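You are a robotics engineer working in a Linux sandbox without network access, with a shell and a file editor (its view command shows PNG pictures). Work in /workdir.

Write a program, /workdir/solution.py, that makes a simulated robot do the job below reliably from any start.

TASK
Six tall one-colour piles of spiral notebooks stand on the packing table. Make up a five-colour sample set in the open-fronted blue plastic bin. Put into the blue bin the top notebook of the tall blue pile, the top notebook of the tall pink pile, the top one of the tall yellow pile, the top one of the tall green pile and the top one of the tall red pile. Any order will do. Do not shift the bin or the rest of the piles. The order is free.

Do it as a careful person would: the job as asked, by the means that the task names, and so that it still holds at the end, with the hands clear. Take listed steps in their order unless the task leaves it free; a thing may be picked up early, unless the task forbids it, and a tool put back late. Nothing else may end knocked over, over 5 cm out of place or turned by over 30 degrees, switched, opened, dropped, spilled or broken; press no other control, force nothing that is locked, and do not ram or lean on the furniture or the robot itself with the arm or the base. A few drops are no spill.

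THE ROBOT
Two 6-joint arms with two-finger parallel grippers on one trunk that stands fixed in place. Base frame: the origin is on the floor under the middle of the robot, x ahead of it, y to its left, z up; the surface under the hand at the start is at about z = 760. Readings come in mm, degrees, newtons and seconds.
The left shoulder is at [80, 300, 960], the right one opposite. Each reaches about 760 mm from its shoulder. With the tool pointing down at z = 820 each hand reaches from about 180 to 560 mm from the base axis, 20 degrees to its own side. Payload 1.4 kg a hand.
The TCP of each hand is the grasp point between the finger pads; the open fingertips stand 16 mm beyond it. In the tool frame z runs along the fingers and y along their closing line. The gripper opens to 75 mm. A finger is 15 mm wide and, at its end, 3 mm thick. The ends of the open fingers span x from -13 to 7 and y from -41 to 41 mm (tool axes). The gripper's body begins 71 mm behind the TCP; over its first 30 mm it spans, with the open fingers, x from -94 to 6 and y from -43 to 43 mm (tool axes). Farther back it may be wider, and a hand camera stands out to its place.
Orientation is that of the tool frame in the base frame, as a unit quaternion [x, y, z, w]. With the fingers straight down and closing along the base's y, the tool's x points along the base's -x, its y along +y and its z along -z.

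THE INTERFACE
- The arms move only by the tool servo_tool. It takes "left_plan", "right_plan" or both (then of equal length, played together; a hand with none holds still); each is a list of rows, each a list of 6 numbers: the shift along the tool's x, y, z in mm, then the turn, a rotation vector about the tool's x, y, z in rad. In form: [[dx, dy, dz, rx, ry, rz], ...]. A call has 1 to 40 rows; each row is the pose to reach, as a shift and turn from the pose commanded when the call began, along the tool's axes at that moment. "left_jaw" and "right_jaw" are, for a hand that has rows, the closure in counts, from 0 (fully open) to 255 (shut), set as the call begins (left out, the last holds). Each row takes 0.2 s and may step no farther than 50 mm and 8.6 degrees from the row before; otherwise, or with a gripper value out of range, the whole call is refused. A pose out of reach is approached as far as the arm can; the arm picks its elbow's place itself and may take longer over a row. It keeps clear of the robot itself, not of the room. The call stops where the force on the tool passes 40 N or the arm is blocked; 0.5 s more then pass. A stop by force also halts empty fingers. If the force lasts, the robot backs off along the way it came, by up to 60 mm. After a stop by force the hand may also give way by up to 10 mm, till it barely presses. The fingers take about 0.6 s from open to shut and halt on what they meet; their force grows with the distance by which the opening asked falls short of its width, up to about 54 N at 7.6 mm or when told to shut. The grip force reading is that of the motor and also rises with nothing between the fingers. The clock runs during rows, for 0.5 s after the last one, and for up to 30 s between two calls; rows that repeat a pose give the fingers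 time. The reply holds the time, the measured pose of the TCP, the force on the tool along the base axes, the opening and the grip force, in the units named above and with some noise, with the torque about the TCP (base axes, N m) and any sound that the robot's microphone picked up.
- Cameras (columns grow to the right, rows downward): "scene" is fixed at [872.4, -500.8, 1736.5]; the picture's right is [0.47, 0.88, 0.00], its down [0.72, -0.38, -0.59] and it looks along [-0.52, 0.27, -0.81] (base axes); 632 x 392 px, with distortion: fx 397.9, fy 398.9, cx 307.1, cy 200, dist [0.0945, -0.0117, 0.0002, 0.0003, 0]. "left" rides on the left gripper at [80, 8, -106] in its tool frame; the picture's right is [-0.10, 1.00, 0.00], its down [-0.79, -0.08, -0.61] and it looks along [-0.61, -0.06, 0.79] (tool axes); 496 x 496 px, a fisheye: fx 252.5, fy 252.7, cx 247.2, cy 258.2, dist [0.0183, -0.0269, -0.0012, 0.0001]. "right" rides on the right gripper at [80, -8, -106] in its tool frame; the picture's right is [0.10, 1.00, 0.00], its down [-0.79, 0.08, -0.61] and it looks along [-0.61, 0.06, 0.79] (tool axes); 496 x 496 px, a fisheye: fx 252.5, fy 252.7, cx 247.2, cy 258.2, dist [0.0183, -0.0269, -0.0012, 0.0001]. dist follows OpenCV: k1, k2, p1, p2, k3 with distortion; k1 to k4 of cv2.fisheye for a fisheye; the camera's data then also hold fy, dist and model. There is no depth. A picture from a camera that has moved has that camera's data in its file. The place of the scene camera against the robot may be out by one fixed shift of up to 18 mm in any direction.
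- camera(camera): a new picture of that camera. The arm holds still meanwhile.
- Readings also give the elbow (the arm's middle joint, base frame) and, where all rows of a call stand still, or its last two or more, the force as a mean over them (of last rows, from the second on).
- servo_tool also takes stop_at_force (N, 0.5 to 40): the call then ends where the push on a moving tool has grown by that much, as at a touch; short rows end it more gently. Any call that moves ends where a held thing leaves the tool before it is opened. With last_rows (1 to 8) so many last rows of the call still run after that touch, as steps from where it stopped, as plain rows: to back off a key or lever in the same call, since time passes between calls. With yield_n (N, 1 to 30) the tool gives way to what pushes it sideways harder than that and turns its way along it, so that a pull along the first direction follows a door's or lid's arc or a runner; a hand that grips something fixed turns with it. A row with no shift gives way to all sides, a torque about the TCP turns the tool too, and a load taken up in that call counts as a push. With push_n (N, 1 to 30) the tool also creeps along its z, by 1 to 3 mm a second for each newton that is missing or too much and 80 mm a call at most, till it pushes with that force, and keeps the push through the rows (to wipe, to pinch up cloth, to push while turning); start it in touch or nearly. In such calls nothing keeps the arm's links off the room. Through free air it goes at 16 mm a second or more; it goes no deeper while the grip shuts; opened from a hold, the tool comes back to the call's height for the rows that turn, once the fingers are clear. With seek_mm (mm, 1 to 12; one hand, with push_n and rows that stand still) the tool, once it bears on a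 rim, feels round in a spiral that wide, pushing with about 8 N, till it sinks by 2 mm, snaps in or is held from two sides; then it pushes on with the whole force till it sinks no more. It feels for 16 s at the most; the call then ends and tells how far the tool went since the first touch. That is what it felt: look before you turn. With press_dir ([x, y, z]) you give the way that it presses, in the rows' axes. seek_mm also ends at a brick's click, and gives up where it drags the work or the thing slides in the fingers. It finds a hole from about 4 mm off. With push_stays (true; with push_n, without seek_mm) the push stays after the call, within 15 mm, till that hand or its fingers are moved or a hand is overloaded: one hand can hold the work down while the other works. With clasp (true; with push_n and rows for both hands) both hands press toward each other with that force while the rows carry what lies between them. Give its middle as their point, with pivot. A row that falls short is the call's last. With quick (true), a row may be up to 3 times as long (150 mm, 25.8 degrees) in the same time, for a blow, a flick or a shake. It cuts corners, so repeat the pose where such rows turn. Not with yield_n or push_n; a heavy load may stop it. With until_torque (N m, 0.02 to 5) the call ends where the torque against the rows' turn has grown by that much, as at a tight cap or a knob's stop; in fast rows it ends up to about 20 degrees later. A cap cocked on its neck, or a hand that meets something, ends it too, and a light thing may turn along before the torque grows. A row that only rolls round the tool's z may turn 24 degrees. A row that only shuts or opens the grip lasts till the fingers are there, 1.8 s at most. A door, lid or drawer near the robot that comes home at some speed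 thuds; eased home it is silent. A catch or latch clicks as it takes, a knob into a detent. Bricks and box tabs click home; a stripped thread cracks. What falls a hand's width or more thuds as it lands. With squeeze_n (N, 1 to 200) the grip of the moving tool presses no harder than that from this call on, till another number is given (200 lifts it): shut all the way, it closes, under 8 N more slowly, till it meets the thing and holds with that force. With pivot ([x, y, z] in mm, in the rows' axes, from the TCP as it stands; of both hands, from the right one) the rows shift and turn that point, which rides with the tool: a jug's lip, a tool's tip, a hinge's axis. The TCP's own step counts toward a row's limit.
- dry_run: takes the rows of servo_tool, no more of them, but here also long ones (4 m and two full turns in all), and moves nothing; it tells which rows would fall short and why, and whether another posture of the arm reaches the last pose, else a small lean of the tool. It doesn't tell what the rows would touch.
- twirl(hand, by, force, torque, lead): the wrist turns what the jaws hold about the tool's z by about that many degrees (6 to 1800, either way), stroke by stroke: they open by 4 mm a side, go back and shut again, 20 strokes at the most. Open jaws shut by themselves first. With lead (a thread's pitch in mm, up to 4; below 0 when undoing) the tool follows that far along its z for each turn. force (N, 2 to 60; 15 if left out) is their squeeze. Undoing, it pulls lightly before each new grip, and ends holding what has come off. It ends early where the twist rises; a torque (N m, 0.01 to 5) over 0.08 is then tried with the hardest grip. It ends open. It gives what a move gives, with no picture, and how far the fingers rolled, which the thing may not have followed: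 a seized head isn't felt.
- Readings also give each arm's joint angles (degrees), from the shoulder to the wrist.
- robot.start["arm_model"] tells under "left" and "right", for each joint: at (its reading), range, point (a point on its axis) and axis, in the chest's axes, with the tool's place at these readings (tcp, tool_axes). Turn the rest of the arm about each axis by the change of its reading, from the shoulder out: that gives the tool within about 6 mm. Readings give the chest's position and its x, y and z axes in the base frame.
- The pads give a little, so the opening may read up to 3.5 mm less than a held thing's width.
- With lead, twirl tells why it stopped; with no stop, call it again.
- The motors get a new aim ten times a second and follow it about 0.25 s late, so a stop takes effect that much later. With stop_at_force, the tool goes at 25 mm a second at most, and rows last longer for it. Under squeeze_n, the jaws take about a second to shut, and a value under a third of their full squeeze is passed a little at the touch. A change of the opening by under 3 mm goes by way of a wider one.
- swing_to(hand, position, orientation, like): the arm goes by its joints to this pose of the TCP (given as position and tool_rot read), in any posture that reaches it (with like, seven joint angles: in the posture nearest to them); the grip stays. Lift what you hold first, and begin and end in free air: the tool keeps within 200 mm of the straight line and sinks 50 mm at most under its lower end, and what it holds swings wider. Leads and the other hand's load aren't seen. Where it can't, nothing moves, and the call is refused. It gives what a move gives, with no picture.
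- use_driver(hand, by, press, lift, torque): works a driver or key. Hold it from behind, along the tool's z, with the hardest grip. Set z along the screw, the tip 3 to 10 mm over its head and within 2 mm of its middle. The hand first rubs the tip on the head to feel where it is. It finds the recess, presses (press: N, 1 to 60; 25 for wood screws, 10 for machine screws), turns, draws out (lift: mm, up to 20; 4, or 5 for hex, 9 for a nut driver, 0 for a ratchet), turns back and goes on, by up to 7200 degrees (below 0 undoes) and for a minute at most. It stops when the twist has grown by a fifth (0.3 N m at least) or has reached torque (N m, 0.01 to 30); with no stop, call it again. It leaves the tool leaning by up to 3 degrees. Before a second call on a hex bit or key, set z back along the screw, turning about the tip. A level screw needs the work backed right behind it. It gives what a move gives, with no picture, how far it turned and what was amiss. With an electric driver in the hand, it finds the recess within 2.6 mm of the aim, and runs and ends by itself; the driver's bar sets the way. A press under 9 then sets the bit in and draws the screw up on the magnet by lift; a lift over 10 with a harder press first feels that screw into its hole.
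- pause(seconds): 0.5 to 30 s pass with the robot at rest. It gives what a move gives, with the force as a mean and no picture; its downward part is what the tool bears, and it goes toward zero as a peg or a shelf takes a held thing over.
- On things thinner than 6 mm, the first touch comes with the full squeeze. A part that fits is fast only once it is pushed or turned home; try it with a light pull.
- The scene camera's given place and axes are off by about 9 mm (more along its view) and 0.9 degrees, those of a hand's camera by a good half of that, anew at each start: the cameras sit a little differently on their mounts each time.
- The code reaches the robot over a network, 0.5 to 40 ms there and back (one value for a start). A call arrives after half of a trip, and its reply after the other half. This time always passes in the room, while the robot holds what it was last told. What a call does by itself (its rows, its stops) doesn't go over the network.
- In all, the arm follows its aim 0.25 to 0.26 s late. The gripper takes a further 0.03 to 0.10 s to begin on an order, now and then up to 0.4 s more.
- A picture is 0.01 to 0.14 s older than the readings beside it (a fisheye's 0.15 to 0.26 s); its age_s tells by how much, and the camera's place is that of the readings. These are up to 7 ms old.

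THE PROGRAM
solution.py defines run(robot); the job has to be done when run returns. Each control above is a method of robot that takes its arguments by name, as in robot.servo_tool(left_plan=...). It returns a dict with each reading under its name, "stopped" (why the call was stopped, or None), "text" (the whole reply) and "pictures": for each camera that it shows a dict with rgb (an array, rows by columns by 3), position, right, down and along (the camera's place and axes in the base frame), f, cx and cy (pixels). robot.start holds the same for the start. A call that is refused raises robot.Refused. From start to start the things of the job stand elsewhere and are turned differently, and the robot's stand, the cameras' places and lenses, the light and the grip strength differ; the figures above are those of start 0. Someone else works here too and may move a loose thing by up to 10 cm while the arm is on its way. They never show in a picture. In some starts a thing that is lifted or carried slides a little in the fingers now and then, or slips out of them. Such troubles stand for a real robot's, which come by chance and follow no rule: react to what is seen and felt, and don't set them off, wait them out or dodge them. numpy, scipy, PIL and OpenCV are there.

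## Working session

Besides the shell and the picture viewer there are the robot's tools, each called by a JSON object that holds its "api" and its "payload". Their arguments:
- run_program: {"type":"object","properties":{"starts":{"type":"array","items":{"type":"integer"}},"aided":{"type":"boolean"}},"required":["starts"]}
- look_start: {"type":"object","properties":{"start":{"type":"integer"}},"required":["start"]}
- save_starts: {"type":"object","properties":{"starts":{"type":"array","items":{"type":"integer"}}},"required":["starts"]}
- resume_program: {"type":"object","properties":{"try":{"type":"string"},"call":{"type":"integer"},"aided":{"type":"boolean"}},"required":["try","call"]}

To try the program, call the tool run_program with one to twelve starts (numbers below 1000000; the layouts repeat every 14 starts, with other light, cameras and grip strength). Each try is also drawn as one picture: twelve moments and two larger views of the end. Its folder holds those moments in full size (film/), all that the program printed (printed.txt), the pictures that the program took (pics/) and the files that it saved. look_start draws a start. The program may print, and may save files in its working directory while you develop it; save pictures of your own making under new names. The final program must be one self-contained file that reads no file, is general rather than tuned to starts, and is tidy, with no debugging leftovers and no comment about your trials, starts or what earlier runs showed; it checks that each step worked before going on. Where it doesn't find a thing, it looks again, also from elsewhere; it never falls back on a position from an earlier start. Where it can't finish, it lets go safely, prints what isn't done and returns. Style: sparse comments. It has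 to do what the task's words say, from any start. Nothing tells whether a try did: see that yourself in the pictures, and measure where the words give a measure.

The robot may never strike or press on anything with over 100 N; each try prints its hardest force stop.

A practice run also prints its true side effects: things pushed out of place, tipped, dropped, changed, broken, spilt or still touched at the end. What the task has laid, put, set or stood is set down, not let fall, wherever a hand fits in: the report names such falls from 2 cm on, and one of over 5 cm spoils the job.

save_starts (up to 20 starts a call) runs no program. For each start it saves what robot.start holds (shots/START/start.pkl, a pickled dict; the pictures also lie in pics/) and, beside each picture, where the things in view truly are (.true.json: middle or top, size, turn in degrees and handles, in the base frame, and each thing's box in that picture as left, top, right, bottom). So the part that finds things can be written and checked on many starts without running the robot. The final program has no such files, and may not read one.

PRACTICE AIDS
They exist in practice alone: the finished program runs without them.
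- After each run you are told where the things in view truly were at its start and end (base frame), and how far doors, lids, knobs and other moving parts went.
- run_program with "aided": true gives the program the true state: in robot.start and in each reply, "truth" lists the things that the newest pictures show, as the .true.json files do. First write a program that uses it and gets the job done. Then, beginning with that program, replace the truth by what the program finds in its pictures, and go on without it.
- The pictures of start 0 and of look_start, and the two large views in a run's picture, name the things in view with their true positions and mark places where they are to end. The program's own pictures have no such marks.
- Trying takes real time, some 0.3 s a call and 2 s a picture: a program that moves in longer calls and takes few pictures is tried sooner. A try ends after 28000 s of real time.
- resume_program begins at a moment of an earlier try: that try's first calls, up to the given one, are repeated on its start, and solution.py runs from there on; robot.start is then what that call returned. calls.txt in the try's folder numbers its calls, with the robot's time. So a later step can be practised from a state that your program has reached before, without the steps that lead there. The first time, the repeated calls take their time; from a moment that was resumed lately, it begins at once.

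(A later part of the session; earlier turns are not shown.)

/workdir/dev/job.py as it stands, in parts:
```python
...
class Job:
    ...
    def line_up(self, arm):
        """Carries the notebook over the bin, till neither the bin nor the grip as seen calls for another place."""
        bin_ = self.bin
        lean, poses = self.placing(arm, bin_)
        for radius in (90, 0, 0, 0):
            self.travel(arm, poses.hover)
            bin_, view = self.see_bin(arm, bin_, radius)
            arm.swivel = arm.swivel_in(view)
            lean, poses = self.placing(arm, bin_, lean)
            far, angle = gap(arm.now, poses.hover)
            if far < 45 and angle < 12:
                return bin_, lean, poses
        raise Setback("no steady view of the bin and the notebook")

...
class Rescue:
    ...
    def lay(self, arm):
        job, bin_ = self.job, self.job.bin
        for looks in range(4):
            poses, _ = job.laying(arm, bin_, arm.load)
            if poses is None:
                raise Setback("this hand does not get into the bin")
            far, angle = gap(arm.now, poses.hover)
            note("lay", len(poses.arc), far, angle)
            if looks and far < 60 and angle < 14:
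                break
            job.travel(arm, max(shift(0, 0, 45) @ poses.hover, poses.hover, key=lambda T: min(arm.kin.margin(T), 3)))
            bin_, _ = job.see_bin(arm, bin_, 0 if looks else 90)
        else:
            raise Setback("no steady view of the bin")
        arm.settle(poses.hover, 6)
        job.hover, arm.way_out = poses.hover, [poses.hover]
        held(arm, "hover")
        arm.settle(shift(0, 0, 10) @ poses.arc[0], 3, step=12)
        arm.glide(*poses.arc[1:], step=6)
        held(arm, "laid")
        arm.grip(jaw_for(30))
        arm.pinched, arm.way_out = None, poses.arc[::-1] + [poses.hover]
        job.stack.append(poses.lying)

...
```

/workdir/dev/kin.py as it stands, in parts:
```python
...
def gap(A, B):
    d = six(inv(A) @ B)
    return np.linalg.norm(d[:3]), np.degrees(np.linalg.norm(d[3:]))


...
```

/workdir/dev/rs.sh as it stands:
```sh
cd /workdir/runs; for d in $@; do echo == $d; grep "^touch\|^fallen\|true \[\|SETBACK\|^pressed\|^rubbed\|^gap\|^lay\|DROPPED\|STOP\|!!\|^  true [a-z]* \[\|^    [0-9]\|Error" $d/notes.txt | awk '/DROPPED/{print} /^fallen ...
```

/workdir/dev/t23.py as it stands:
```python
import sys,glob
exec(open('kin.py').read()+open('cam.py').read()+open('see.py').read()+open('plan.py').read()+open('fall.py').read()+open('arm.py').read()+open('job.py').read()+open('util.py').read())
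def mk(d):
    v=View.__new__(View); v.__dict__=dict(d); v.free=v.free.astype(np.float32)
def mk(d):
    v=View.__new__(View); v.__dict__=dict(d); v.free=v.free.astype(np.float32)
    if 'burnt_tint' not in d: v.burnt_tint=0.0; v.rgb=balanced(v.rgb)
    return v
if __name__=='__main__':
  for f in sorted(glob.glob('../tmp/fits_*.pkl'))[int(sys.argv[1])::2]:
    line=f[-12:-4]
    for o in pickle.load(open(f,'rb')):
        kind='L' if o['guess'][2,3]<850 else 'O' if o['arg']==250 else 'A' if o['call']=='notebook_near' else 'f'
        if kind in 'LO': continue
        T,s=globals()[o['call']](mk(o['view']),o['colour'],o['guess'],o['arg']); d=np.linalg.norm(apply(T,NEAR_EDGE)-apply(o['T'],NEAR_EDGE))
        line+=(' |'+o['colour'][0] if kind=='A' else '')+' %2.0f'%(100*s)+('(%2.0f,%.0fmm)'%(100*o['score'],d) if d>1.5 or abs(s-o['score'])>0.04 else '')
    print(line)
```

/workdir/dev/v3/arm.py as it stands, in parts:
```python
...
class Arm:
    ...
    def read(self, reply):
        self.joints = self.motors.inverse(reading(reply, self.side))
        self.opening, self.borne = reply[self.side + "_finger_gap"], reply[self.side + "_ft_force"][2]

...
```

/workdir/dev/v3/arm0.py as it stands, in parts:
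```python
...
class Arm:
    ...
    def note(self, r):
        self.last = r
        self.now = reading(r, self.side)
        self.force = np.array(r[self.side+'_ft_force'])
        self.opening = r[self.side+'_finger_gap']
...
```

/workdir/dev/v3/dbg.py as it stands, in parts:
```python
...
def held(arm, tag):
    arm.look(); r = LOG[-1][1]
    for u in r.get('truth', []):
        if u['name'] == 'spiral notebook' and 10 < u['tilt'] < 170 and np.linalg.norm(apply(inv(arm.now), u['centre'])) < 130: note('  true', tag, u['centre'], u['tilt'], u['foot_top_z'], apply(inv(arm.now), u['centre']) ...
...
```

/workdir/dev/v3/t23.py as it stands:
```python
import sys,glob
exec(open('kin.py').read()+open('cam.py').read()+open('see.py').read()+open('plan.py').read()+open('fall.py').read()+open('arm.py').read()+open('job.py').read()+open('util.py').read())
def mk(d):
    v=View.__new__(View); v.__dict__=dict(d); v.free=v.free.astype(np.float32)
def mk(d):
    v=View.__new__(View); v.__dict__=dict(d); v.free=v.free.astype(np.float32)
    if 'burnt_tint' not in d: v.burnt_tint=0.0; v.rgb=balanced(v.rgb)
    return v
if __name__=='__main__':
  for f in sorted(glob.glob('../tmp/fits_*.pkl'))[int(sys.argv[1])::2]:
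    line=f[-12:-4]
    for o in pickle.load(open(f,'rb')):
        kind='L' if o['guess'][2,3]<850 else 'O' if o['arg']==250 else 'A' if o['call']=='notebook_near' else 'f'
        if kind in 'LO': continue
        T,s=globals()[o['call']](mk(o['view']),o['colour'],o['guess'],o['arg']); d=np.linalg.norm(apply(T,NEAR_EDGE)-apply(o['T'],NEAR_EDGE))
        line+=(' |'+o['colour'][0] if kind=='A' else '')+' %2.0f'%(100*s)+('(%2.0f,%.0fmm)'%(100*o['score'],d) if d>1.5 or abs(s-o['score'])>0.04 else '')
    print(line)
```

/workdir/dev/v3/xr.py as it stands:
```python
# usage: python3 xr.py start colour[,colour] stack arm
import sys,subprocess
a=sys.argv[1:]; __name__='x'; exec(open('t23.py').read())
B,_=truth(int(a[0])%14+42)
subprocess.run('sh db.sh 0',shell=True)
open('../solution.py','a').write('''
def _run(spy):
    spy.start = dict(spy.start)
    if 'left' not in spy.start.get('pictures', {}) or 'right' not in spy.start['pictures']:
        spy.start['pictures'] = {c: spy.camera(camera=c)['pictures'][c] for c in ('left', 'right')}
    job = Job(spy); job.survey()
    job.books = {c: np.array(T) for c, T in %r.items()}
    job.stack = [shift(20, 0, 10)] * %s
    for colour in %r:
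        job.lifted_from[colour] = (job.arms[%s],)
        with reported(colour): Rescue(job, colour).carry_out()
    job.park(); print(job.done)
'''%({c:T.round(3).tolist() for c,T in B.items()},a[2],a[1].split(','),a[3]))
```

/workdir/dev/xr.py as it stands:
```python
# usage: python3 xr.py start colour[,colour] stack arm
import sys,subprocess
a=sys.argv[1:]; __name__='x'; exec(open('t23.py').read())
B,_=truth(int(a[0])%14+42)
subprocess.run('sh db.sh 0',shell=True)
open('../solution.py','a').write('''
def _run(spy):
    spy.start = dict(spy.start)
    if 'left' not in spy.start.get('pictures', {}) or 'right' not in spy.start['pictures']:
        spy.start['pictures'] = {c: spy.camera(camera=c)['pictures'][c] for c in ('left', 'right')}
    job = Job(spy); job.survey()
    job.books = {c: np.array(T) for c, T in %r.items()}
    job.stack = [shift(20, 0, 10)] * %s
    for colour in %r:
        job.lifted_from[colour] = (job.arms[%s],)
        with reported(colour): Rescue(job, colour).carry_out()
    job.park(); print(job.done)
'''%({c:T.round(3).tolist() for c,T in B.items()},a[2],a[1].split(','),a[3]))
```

{"api": "resume_program", "payload": {"try": "038_start2", "call": 257, "aided": true}}

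```text
start 2: the program ran to its end; ended at 671 s after 116 calls; force stops 0; side effects: pink notebook was dropped, not set down; spiral notebook was let fall 13 cm into its place; picture: runs/044_start2/film.png
truly, at the start (base frame, mm): spiral notebook middle [417.0, -594.0, 906.0], turned 45.0 degrees; parts bin middle [492.0, -18.0, 822.0], turned -145.0 degrees; spiral notebook middle [494.0, -525.0, 906.0], turned 45.0 degrees; spiral notebook middle [570.0, -441.0, 896.0], turned 45.0 degrees; spiral notebook middle [736.0, -281.0, 924.0], turned 45.0 degrees; spiral notebook middle [654.0, -355.0, 916.0], turned 45.0 degrees; far ear of the mailer box flap middle [158.0, -652.0, 826.0], turned to 0.0 degrees (shut 95.0, open 0.0); mailer box flap middle [238.0, -725.0, 826.0], turned to 0.1 degrees (shut 100.0, open 0.0); wrapped exercise book pack middle [187.0, -798.0, 854.0], turned -113.0 degrees; exercise book middle [163.0, -810.0, 832.0], turned -115.0 degrees; near ear of the mailer box flap middle [325.0, -790.0, 826.0], turned to 0.0 degrees (shut 95.0, open 0.0); mailer box lid middle [138.0, -847.0, 826.0], turned to -0.0 degrees (shut 0.0, open 170.0); mailer box middle [140.0, -844.0, 792.0], turned 50.0 degrees; notebook cover middle [420.0, -591.0, 910.0], turned to -0.0 degrees (shut 0.0, open 185.0); spiral notebook middle [432.0, -618.0, 895.0], turned 55.0 degrees; stiff spiral notebook middle [435.0, -616.0, 878.0], turned 55.0 degrees
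truly, at the end (base frame, mm): parts bin middle [492.0, -19.0, 822.0], turned -145.0 degrees; spiral notebook middle [220.0, -426.0, 765.0], turned 6.0 degrees; spiral notebook middle [519.0, -6.0, 797.0], turned -145.0 degrees; notebook cover middle [224.0, -426.0, 769.0], turned to -0.0 degrees (shut 0.0, open 185.0); notebook cover middle [518.0, -529.0, 891.0], turned to -0.0 degrees (shut 0.0, open 185.0); notebook cover middle [516.0, -536.0, 900.0], turned to -0.0 degrees (shut 0.0, open 185.0); spiral notebook middle [513.0, -539.0, 896.0], turned 50.0 degrees; spiral notebook middle [521.0, -526.0, 888.0], turned -130.0 degrees; stiff spiral notebook middle [514.0, -539.0, 878.0], turned 51.0 degrees; spiral notebook middle [443.0, -604.0, 887.0], turned -123.0 degrees; notebook cover middle [441.0, -608.0, 891.0], turned to -0.0 degrees (shut 0.0, open 185.0); stiff spiral notebook middle [524.0, -526.0, 870.0], turned -131.0 degrees; stiff spiral notebook middle [446.0, -603.0, 870.0], turned -124.0 degrees; stiff spiral notebook middle [516.0, -539.0, 861.0], turned 48.0 degrees; notebook cover middle [434.0, -614.0, 900.0], turned to -0.0 degrees (shut 0.0, open 185.0); spiral notebook middle [431.0, -618.0, 896.0], turned 55.0 degrees
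truly, parts that move: far ear of the mailer box flap turns from 95 (shut) to 0 (open) degrees: 0 at the start, 0 to 0 on the way, 0 at the end; mailer box flap turns from 100 (shut) to 0 (open) degrees: 0.1 at the start, 0.1 to 0.1 on the way, 0.1 at the end; near ear of the mailer box flap turns from 95 (shut) to 0 (open) degrees: 0 at the start, 0 to 0 on the way, 0 at the end; mailer box lid turns from 0 (shut) to 170 (open) degrees: -0 at the start, -0 to -0 on the way, -0 at the end; notebook cover turns from 0 (shut) to 185 (open) degrees: -0 at the start, -0 to 2.6 on the way, 2.6 at the end; notebook cover turns from 0 (shut) to 185 (open) degrees: -0 at the start, -0 to -0 on the way, -0 at the end; notebook cover turns from 0 (shut) to 185 (open) degrees: -0 at the start, -0 to -0 on the way, -0 at the end; notebook cover turns from 0 (shut) to 185 (open) degrees: -0 at the start, -0 to -0 on the way, -0 at the end
pink: the right arm stopped in row 7 (right hand): the held thing left the tool; the commanded pose is now the measured one
ValueError('matmul: Input operand 1 does not have enough dimensions (has 0, gufunc core with signature (n?,k),(k,m?)->(n?,m?) requires 1)')
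```

```bash
cd /workdir/dev; sh rs.sh $(ls ../runs | tail -1)
```

```text
== 044_start2
fallen -1 0.92 (([ 358.5, -410.9, 771.1]), 67, 4)
 true [([372.0, -400.0, 765.0], 155.0, 179)]
touch ('right', 1, ([ 0. , -0.5, -0.9]), ([-27.8, 67.2, 0. , 0. , 0. , 45. ]))
touch ('right', 1, ([ 0. , -0.5, -0.9]), ([-27.8, 67.2, 0. , 0. , 0. , 45. ]))
fallen -1 0.84 (([ 381.5, -388.4, 779. ]), 67, 1)
 true [([372.0, -400.0, 765.0], 155.0, 179)]
touch ('right', 1, ([ 0.1, -0.5, -0.9]), ([-27.7, 67.1, -4.8, -0.8, -0.9, 45. ]))
fallen -1 0.85 (([ 382.6, -389.8, 773.7]), 67, 1)
 true [([372.0, -400.0, 765.0], 155.0, 179)]
pressed 18 8.60 [ 2.1 0. -10.6]
rubbed -1.50 [ 13.1 -1.5 -10.9]
touch ('right', 22, ([-0.6, 0.5, -0.7]), False)
fallen -1 0.85 (([ 296.2, -364.5, 776.7]), 76, 2)
 true [([289.0, -370.0, 765.0], 165.0, 179)]
touch ('right', 1, ([-0. , -0.5, -0.9]), ([-8.9, 40.2, -2.1, -0. , -1. , 25. ]))
fallen -1 0.84 (([ 305. , -365.2, 771.4]), 76, 2)
 true [([289.0, -370.0, 765.0], 165.0, 179)]
pressed 16 8.50 [ 0.3 -0.8 -13. ]
rubbed 3.30 [ 9.4 -0.9 -11.2]
touch ('right', 1, ([ 0. , 0.1, -1. ]), ([-87.8, 20.9, 0. , 0. , 0. , -0. ]))
fallen -1 0.86 (([ 267.6, -357.8, 770.4]), 93, 2)
 true [([255.0, -362.0, 765.0], -178.0, 179)]
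pressed 18 5.10 [ 1.7 -0.4 -11.7]
rubbed 10.60 [ 1.7 7. -9.4]
touch ('right', 22, ([-0.6, 0.5, -0.7]), False)
fallen -1 0.85 (([ 255.4, -442.3, 770.8]), 94, 1)
 true [([241.0, -447.0, 765.0], -178.0, 179)]
 14 9.40 9.50 [-1.2 -2.2 1.3]
 8 9.40 11.30 [-1.7 -3.1 -0.1]
 8 9.40 11.20 [-1.9 -2. -0.2]
gap 11.20
lay 5 432.01 76.15
!! 668.70 heard thud, thud
!! STOP 668.70 stopped in row 7 (right hand): the held thing left the tool; the commanded pose is now the measured one
SETBACK pink the right arm stopped in row 7 (right hand): the held thing left the tool; the commanded pose is now the measured one
ValueError: matmul: Input operand 1 does not have enough dimensions (has 0, gufunc core with signature (n?,k),(k,m?)->(n?,m?) requ
```

```bash
cd /workdir/dev; tail -32 ../runs/044_start2/notes.txt | cut -c1-160; cat t105.py; python3 t105.py 044_start2 645 675 | cut -c1-200
```

```text
pressed 18 5.10 [  1.7  -0.4 -11.7]
rubbed 10.60 [ 1.7  7.  -9.4]
touch ('right', 22, array([-0.6,  0.5, -0.7]), False)
fallen -1 0.85 (array([ 255.4, -442.3,  770.8]), 94, 1)
  true [([241.0, -447.0, 765.0], -178.0, 179)]
   bias [ 0.7 -0.3 -0.1 -3.4 -0.5  1. ] [10.6 -0.5  1.2 -0.4  0.6 -7.1] [ 255.6 -442.2  770.2   -0.8    0.1   93.6]
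close 0.87 [-0.2 -0.6  0.3 -0.1 -0.3  0.1]
close 0.88 [-0.9  0.8  0.2  0.1 -0.2 -0.3]
    14 9.40 9.50 [-1.2 -2.2  1.3]
    8 9.40 11.30 [-1.7 -3.1 -0.1]
    8 9.40 11.20 [-1.9 -2.  -0.2]
gap 11.20
lay 5 432.01 76.15
!! 668.70 heard thud, thud
!! STOP 668.70 stopped in row 7 (right hand): the held thing left the tool; the commanded pose is now the measured one
SETBACK pink the right arm stopped in row 7 (right hand): the held thing left the tool; the commanded pose is now the measured one
Traceback (most recent call last):
  File "solution.py", line 1870, in run
    try: _run(spy)
         ~~~~^^^^^
  File "solution.py", line 1918, in _run
    with reported(colour): Rescue(job, colour).carry_out()
                           ~~~~~~~~~~~~~~~~~~~~~~~~~~~~~^^
  File "solution.py", line 1825, in carry_out
    if self.job.lies_in_bin(arm, self.colour):
       ~~~~~~~~~~~~~~~~~~~~^^^^^^^^^^^^^^^^^^
  File "solution.py", line 1591, in lies_in_bin
    if gap(arm.now, shift(0, 0, rise) @ self.hover)[0] > 25:
                    ~~~~~~~~~~~~~~~~~~^~~~~~~~~~~~
ValueError: matmul: Input operand 1 does not have enough dimensions (has 0, gufunc core with signature (n?,k),(k,m?)->(n?,m?) requires 1)

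wall 221.02 [142.7624475955963, 30.272162675857544] 37.20
__name__='x'; exec(open('t23.py').read())
L=pickle.load(open('../runs/%s/log.pkl'%sys.argv[1],'rb')); t0,t1=float(sys.argv[2]),float(sys.argv[3])
for n,(k,r) in enumerate(L):
    if k!='look': t=r['t']
    if k=='start' or not t0<=t<=t1: continue
    if k=='look': print(n,'look',[(u['centre'],u['yaw'],u['tilt']) for u in r.get('truth',[]) if u['name']=='spiral notebook' and u['centre'][2]<768]); continue
    s=r['side']; kin=Kinematics(s)
    print(n,r['t'],len(r['order'][s+'_plan']),r['order'].get(s+'_jaw'),np.array(r[s+'_position']),'aim-now',(kin.forward(r['aim'])-kin.forward(r['joints']))[:3,3],'F',np.array(r[s+'_ft_force']),'gap',r[s+'_finger_gap'],r[s+'_grip_force'],'STOP' if r['stopped'] else '')
92 645.0 2 None [ 284.9 -436.6  795.7] aim-now [-3.3  0.  -1.7] F [-1.8  0.7  2.5] gap 22.5 0.1 
93 645.9 2 None [ 284.7 -436.7  793.1] aim-now [-3.1  0.1 -1. ] F [-1.8  0.1  1. ] gap 22.5 0.0 
94 646.8 2 None [ 285.  -436.6  791.2] aim-now [-3.4  0.  -1.1] F [-1.2  0.9  1.4] gap 22.5 0.0 
95 647.8 2 None [ 285.8 -437.2  789.5] aim-now [-4.3  0.6 -1.4] F [-1.   0.9  1.7] gap 22.5 0.1 
96 648.7 2 None [ 286.  -437.   787.9] aim-now [-4.5  0.4 -1.8] F [-0.7 -0.5  3. ] gap 22.2 0.0 
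97 649.6 2 None [ 286.  -437.1  787.8] aim-now [-4.5  0.5 -3.7] F [-2.6 -0.4  5.3] gap 22.2 0.1 
98 650.5 2 None [ 286.1 -437.   787.8] aim-now [-4.6  0.4 -5.7] F [-3.7  0.5  5.9] gap 22.2 0.0 
99 651.5 2 None [ 286.  -437.6  787.7] aim-now [-4.5  1.  -7.6] F [-3.3  0.   7. ] gap 22.2 0.0 
100 652.4 2 None [ 286.1 -437.7  787.8] aim-now [-4.6  1.2 -9.7] F [-2.7  1.7  8. ] gap 22.2 0.0 
101 653.4 2 None [ 286.3 -437.9  787.8] aim-now [ -4.8   1.4 -11.7] F [-1.3  2.6  7.3] gap 22.0 0.1 
102 654.3 2 None [ 286.5 -437.9  787.7] aim-now [ -5.    1.4 -13.6] F [-1.2  1.2  9.5] gap 22.0 0.0 
103 656.1 3 194 [ 287.  -438.1  786.6] aim-now [ -5.5   1.6 -12.5] F [2.4 1.3 8.6] gap 18.2 0.0 
104 657.1 2 None [ 287.1 -438.2  786.6] aim-now [ -5.6   1.7 -14.5] F [0.5 1.7 8.6] gap 18.2 0.0 
105 658.0 2 None [ 287.2 -438.2  786.4] aim-now [ -5.7   1.7 -16.3] F [0.4 1.7 9.1] gap 18.2 0.1 
106 658.9 2 None [ 287.5 -438.4  786.3] aim-now [ -6.1   1.9 -18.2] F [ 0.9  3.  11.3] gap 18.2 0.1 
107 660.6 3 207 [ 286.6 -438.8  786.4] aim-now [ -5.2   2.3 -18.3] F [-1.6  2.6 11.2] gap 17.8 0.1 
108 662.8 6 255 [ 285.5 -439.7  785.6] aim-now [ -4.1   3.2 -17.5] F [-0.7  1.8  9. ] gap 11.5 16.1 
109 663.9 3 None [ 283.3 -438.8  794.8] aim-now [-3.9  2.4  6. ] F [ 3.4  0.  -2.5] gap 11.2 15.4 
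110 666.5 10 None [ 284.9 -434.1  921. ] aim-now [-2.8  2.7  6.2] F [ 1.   0.5 -2.4] gap 11.2 15.1 
111 look []
112 668.7 23 None [ 332.4 -401.2  923.8] aim-now [0. 0. 0.] F [-2.4  0.5  0.9] gap 0.0 45.5 STOP
113 670.5 4 0 [ 331.4 -401.7  923.3] aim-now [1.  0.5 0.5] F [-0.9  1.3  0.7] gap 75.0 0.0 
114 look [([220.0, -426.0, 765.0], 6.0, 1)]
115 look [([220.0, -426.0, 765.0], 6.0, 1)]
116 look [([220.0, -426.0, 765.0], 6.0, 1)]
```

```bash
cd /workdir/dev; python3 - <<'E'
s=open('job.py').read()
s=s.replace("""            far, angle = gap(arm.now, poses.hover)
            note("lay",""","""            job.hover = poses.hover
            far, angle = gap(arm.now, poses.hover)
            note("lay",""")
s=s.replace("""        job.hover, arm.way_out = poses.hover, [poses.hover]
        held(arm, "hover")""","""        arm.way_out = [poses.hover]
        held(arm, "hover")""")
open('job.py','w').write(s)
E
grep -c . ../runs/026_start159/calls.txt; cat ../runs/026_start159/printed.txt; python3 xr.py 159 red,pink,blue 2 1
```

```text
145
blue: the left arm stopped in row 12 (left hand): the held thing left the tool; the commanded pose is now the measured one
blue: the notebook does not show in the bin
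pink: the left arm stopped in row 10 (left hand): the held thing left the tool; the commanded pose is now the measured one
pink: the notebook does not show in the bin
red: the notebook has left the fingers
red: the notebook is no longer on its pile
blue: the notebook is no longer on its pile
pink: the notebook is no longer on its pile
Not seen in the bin: blue, pink, red
```

{"api": "resume_program", "payload": {"try": "026_start159", "call": 145, "aided": true}}

```text
start 159: the program ran to its end; ended at 580 s after 127 calls; force stops 0; side effects: blue notebook was dropped, not set down; pink notebook was dropped, not set down; red notebook was dropped, not set down; spiral notebook was let fall 21 cm into its place; spiral notebook was let fall 20 cm into its place; spiral notebook was let fall 13 cm into its place; picture: runs/045_start159/film.png
truly, at the start (base frame, mm): spiral notebook middle [765.0, -25.0, 906.0], turned 90.0 degrees; parts bin middle [434.0, 160.0, 822.0], turned -89.0 degrees; spiral notebook middle [770.0, 78.0, 906.0], turned 90.0 degrees; spiral notebook middle [765.0, 192.0, 896.0], turned 90.0 degrees; spiral notebook middle [769.0, 422.0, 924.0], turned 90.0 degrees; spiral notebook middle [764.0, 312.0, 916.0], turned 90.0 degrees; far ear of the mailer box flap middle [622.0, -249.0, 826.0], turned to 0.0 degrees (shut 95.0, open 0.0); mailer box flap middle [731.0, -245.0, 826.0], turned to 0.1 degrees (shut 100.0, open 0.0); exercise book middle [738.0, -357.0, 832.0], turned -70.0 degrees; wrapped exercise book pack middle [746.0, -332.0, 854.0], turned -68.0 degrees; notebook cover middle [764.0, 317.0, 919.0], turned to -0.0 degrees (shut 0.0, open 185.0); mailer box lid middle [746.0, -401.0, 826.0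], turned to -0.0 degrees (shut 0.0, open 170.0); mailer box middle [746.0, -398.0, 792.0], turned 95.0 degrees; notebook cover middle [765.0, 196.0, 900.0], turned to -0.0 degrees (shut 0.0, open 185.0); notebook cover middle [782.0, 323.0, 900.0], turned to -0.0 degrees (shut 0.0, open 185.0); spiral notebook middle [782.0, 328.0, 896.0], turned -90.0 degrees
truly, at the end (base frame, mm): spiral notebook middle [662.0, 114.0, 765.0], turned 91.0 degrees; parts bin middle [434.0, 160.0, 822.0], turned -89.0 degrees; spiral notebook middle [651.0, 160.0, 772.0], turned 86.0 degrees; spiral notebook middle [478.0, 171.0, 769.0], turned 88.0 degrees; spiral notebook middle [614.0, 505.0, 765.0], turned -74.0 degrees; spiral notebook middle [477.0, 181.0, 779.0], turned 86.0 degrees; notebook cover middle [615.0, 500.0, 769.0], turned to -0.0 degrees (shut 0.0, open 185.0); notebook cover middle [478.0, 186.0, 783.0], turned to -0.0 degrees (shut 0.0, open 185.0); notebook cover middle [478.0, 176.0, 773.0], turned to -0.0 degrees (shut 0.0, open 185.0); far ear of the mailer box flap middle [622.0, -249.0, 826.0], turned to 0.0 degrees (shut 95.0, open 0.0)
truly, parts that move: far ear of the mailer box flap turns from 95 (shut) to 0 (open) degrees: 0 at the start, 0 to 0 on the way, 0 at the end; mailer box flap turns from 100 (shut) to 0 (open) degrees: 0.1 at the start, 0.1 to 0.1 on the way, 0.1 at the end; notebook cover turns from 0 (shut) to 185 (open) degrees: -0 at the start, -0 to -0 on the way, -0 at the end; mailer box lid turns from 0 (shut) to 170 (open) degrees: -0 at the start, -0 to -0 on the way, -0 at the end; notebook cover turns from 0 (shut) to 185 (open) degrees: -0 at the start, -0 to -0 on the way, -0 at the end; notebook cover turns from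 0 (shut) to 185 (open) degrees: -0 at the start, -0 to -0 on the way, -0 at the end; notebook cover turns from 0 (shut) to 185 (open) degrees: -0 at the start, -0 to -0 on the way, -0 at the end; notebook cover turns from 0 (shut) to 185 (open) degrees: -0 at the start, -0 to -0 on the way, -0 at the end
red: no hand gets at the fallen notebook
red: the left arm stopped in row 5 (left hand): the held thing left the tool; the commanded pose is now the measured one
red: lost sight of the fallen notebook
red: lost sight of the fallen notebook
red: lost sight of the fallen notebook
red: lost sight of the fallen notebook
pink: the notebook is nowhere to be seen on the table
blue: the notebook is nowhere to be seen on the table
[]
```

```bash
cd /workdir/dev; N=110 sh rs.sh $(ls ../runs | tail -1)
```

```text
== 045_start159
fallen -1 0.77 (([ 810. , -411.2, 806. ]), 14, 9)
 true [([662.0, 114.0, 765.0], 91.0, 179), ([651.0, 160.0, 772.0], 86.0, 170), ([630.0, 429.0, 765.0], 103.0, 179)]
touch None
SETBACK red no hand gets at the fallen notebook
fallen 1 0.43 (([ 927.4, -364.9, 764.6]), 175, 17)
 true [([662.0, 114.0, 765.0], 91.0, 179), ([651.0, 160.0, 772.0], 86.0, 170), ([630.0, 429.0, 765.0], 103.0, 179)]
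fallen -1 0.89 (([623.1, 415.6, 767.9]), 13, 2)
 true [([662.0, 114.0, 765.0], 91.0, 179), ([651.0, 160.0, 772.0], 86.0, 170), ([630.0, 429.0, 765.0], 103.0, 179)]
touch ('left', 1, ([ 0.5, -0. , -0.9]), ([ 6.4, 73.3, 0. , 0. , 0. , -0. ]))
touch ('left', 1, ([ 0.5, -0. , -0.9]), ([ 6.4, 73.3, 0. , 0. , 0. , -0. ]))
fallen -1 0.88 (([621. , 451.3, 758.6]), 16, 3)
 true [([662.0, 114.0, 765.0], 91.0, 179), ([651.0, 160.0, 772.0], 86.0, 170), ([630.0, 429.0, 765.0], 103.0, 179)]
touch ('left', 22, ([ 0.6, 0.5, -0.7]), False)
fallen -1 0.89 (([622.4, 445.1, 768.4]), 15, 1)
 true [([662.0, 114.0, 765.0], 91.0, 179), ([651.0, 160.0, 772.0], 86.0, 170), ([630.0, 429.0, 765.0], 103.0, 179)]
 0 8.90 9.10 [ 0.8 -1. 0.9]
 0 8.90 8.20 [ 2. -2.3 -0.4]
 0 8.90 7.40 [ 3.4 -3. -1.1]
gap 11.20
lay 5 288.82 58.80
!! 362.10 heard thud, thud
!! STOP 362.10 stopped in row 5 (left hand): the held thing left the tool; the commanded pose is now the measured one
SETBACK red the left arm stopped in row 5 (left hand): the held thing left the tool; the commanded pose is now the measured one
fallen 1 0.86 (([604.7, 517.8, 776.8]), -163, 2)
 true [([662.0, 114.0, 765.0], 91.0, 179), ([651.0, 160.0, 772.0], 86.0, 170), ([614.0, 505.0, 765.0], -74.0, 1)]
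touch ('left', 1, ([-0.5, -0. , -0.9]), ([33.9, 25.5, 0. , 0. , 0. , 0. ]))
fallen 1 0.75 (([602.2, 528.7, 773.8]), -162, 7)
 true [([662.0, 114.0, 765.0], 91.0, 179), ([651.0, 160.0, 772.0], 86.0, 170), ([614.0, 505.0, 765.0], -74.0, 1)]
SETBACK red lost sight of the fallen notebook
touch ('left', 1, ([-0.5, -0. , -0.9]), ([34.2, 32.3, 0.2, 6.1, 0.9, 0. ]))
fallen 1 0.75 (([604.2, 525.7, 773.5]), -162, 7)
 true [([662.0, 114.0, 765.0], 91.0, 179), ([651.0, 160.0, 772.0], 86.0, 170), ([614.0, 505.0, 765.0], -74.0, 1)]
SETBACK red lost sight of the fallen notebook
touch ('left', 1, ([-0.5, -0. , -0.9]), ([35. , 35.2, 1.7, 5.8, 1. , 0.1]))
fallen 1 0.75 (([604.2, 528.5, 772.4]), -162, 7)
 true [([662.0, 114.0, 765.0], 91.0, 179), ([651.0, 160.0, 772.0], 86.0, 170), ([614.0, 505.0, 765.0], -74.0, 1)]
SETBACK red lost sight of the fallen notebook
touch ('left', 1, ([-0.5, -0. , -0.9]), ([36.1, 35.6, 3.4, 5.9, 0.8, 0. ]))
fallen 1 0.75 (([605.5, 526.5, 771.5]), -162, 7)
 true [([662.0, 114.0, 765.0], 91.0, 179), ([651.0, 160.0, 772.0], 86.0, 170), ([614.0, 505.0, 765.0], -74.0, 1)]
SETBACK red lost sight of the fallen notebook
fallen 1 0.00 False
 true [([662.0, 114.0, 765.0], 91.0, 179), ([651.0, 160.0, 772.0], 86.0, 170), ([614.0, 505.0, 765.0], -74.0, 1)]
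fallen 1 0.00 False
 true [([662.0, 114.0, 765.0], 91.0, 179), ([651.0, 160.0, 772.0], 86.0, 170), ([614.0, 505.0, 765.0], -74.0, 1)]
fallen 1 0.00 False
 true [([662.0, 114.0, 765.0], 91.0, 179), ([651.0, 160.0, 772.0], 86.0, 170), ([614.0, 505.0, 765.0], -74.0, 1)]
fallen 1 0.00 False
 true [([662.0, 114.0, 765.0], 91.0, 179), ([651.0, 160.0, 772.0], 86.0, 170), ([614.0, 505.0, 765.0], -74.0, 1)]
fallen 1 0.00 False
 true [([662.0, 114.0, 765.0], 91.0, 179), ([651.0, 160.0, 772.0], 86.0, 170), ([614.0, 505.0, 765.0], -74.0, 1)]
fallen 1 0.00 False
 true [([662.0, 114.0, 765.0], 91.0, 179), ([651.0, 160.0, 772.0], 86.0, 170), ([614.0, 505.0, 765.0], -74.0, 1)]
SETBACK pink the notebook is nowhere to be seen on the table
fallen 1 0.00 False
 true [([662.0, 114.0, 765.0], 91.0, 179), ([651.0, 160.0, 772.0], 86.0, 170), ([614.0, 505.0, 765.0], -74.0, 1)]
fallen 1 0.00 False
 true [([662.0, 114.0, 765.0], 91.0, 179), ([651.0, 160.0, 772.0], 86.0, 170), ([614.0, 505.0, 765.0], -74.0, 1)]
fallen 1 0.00 False
 true [([662.0, 114.0, 765.0], 91.0, 179), ([651.0, 160.0, 772.0], 86.0, 170), ([614.0, 505.0, 765.0], -74.0, 1)]
fallen 1 0.00 False
 true [([662.0, 114.0, 765.0], 91.0, 179), ([651.0, 160.0, 772.0], 86.0, 170), ([614.0, 505.0, 765.0], -74.0, 1)]
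fallen 1 0.00 False
 true [([662.0, 114.0, 765.0], 91.0, 179), ([651.0, 160.0, 772.0], 86.0, 170), ([614.0, 505.0, 765.0], -74.0, 1)]
fallen 1 0.00 False
 true [([662.0, 114.0, 765.0], 91.0, 179), ([651.0, 160.0, 772.0], 86.0, 170), ([614.0, 505.0, 765.0], -74.0, 1)]
SETBACK blue the notebook is nowhere to be seen on the table
```

```bash
cd /workdir/dev; ls ../runs/045_start159/pics | grep png | tr '\n' ' '; cat > mont.py <<'E'
import sys,glob
from PIL import Image
run=sys.argv[1]; fs=sorted(glob.glob('../runs/%s/pics/*.png'%run)); idx=[int(a) for a in sys.argv[2].split(',')]
n=min(3,len(idx)); W=Image.new('RGB',(496*n,496*((len(idx)+n-1)//n)))
for k,i in enumerate(idx): W.paste(Image.open(fs[i]).convert('RGB'),(496*(k%n),496*(k//n)))
W.save('../tmp/m.png'); print([fs[i][-14:] for i in idx])
E
```

```text
179_left.png 180_right.png 185_scene.png 187_right.png 189_right.png 192_right.png 195_left.png 198_left.png 200_left.png 204_left.png 206_left.png 234_left.png 238_left.png 240_left.png 243_left.png 245_left.png 247_left.png 250_left.png 253_left.png 257_left.png 260_left.png 263_left.png 267_left.png 270_left.png 272_left.png 277_left.png 280_left.png 282_left.png 288_right.png 290_right.png 292_right.png 296_left.png 298_left.png 300_left.png 304_right.png 306_right.png 308_right.png 312_left.png 314_left.png 316_left.png 
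```

```bash
cd /workdir/dev; python3 mont.py 045_start159 11,15,16,25,26,27
```

```text
['s/234_left.png', 's/245_left.png', 's/247_left.png', 's/277_left.png', 's/280_left.png', 's/282_left.png']
```

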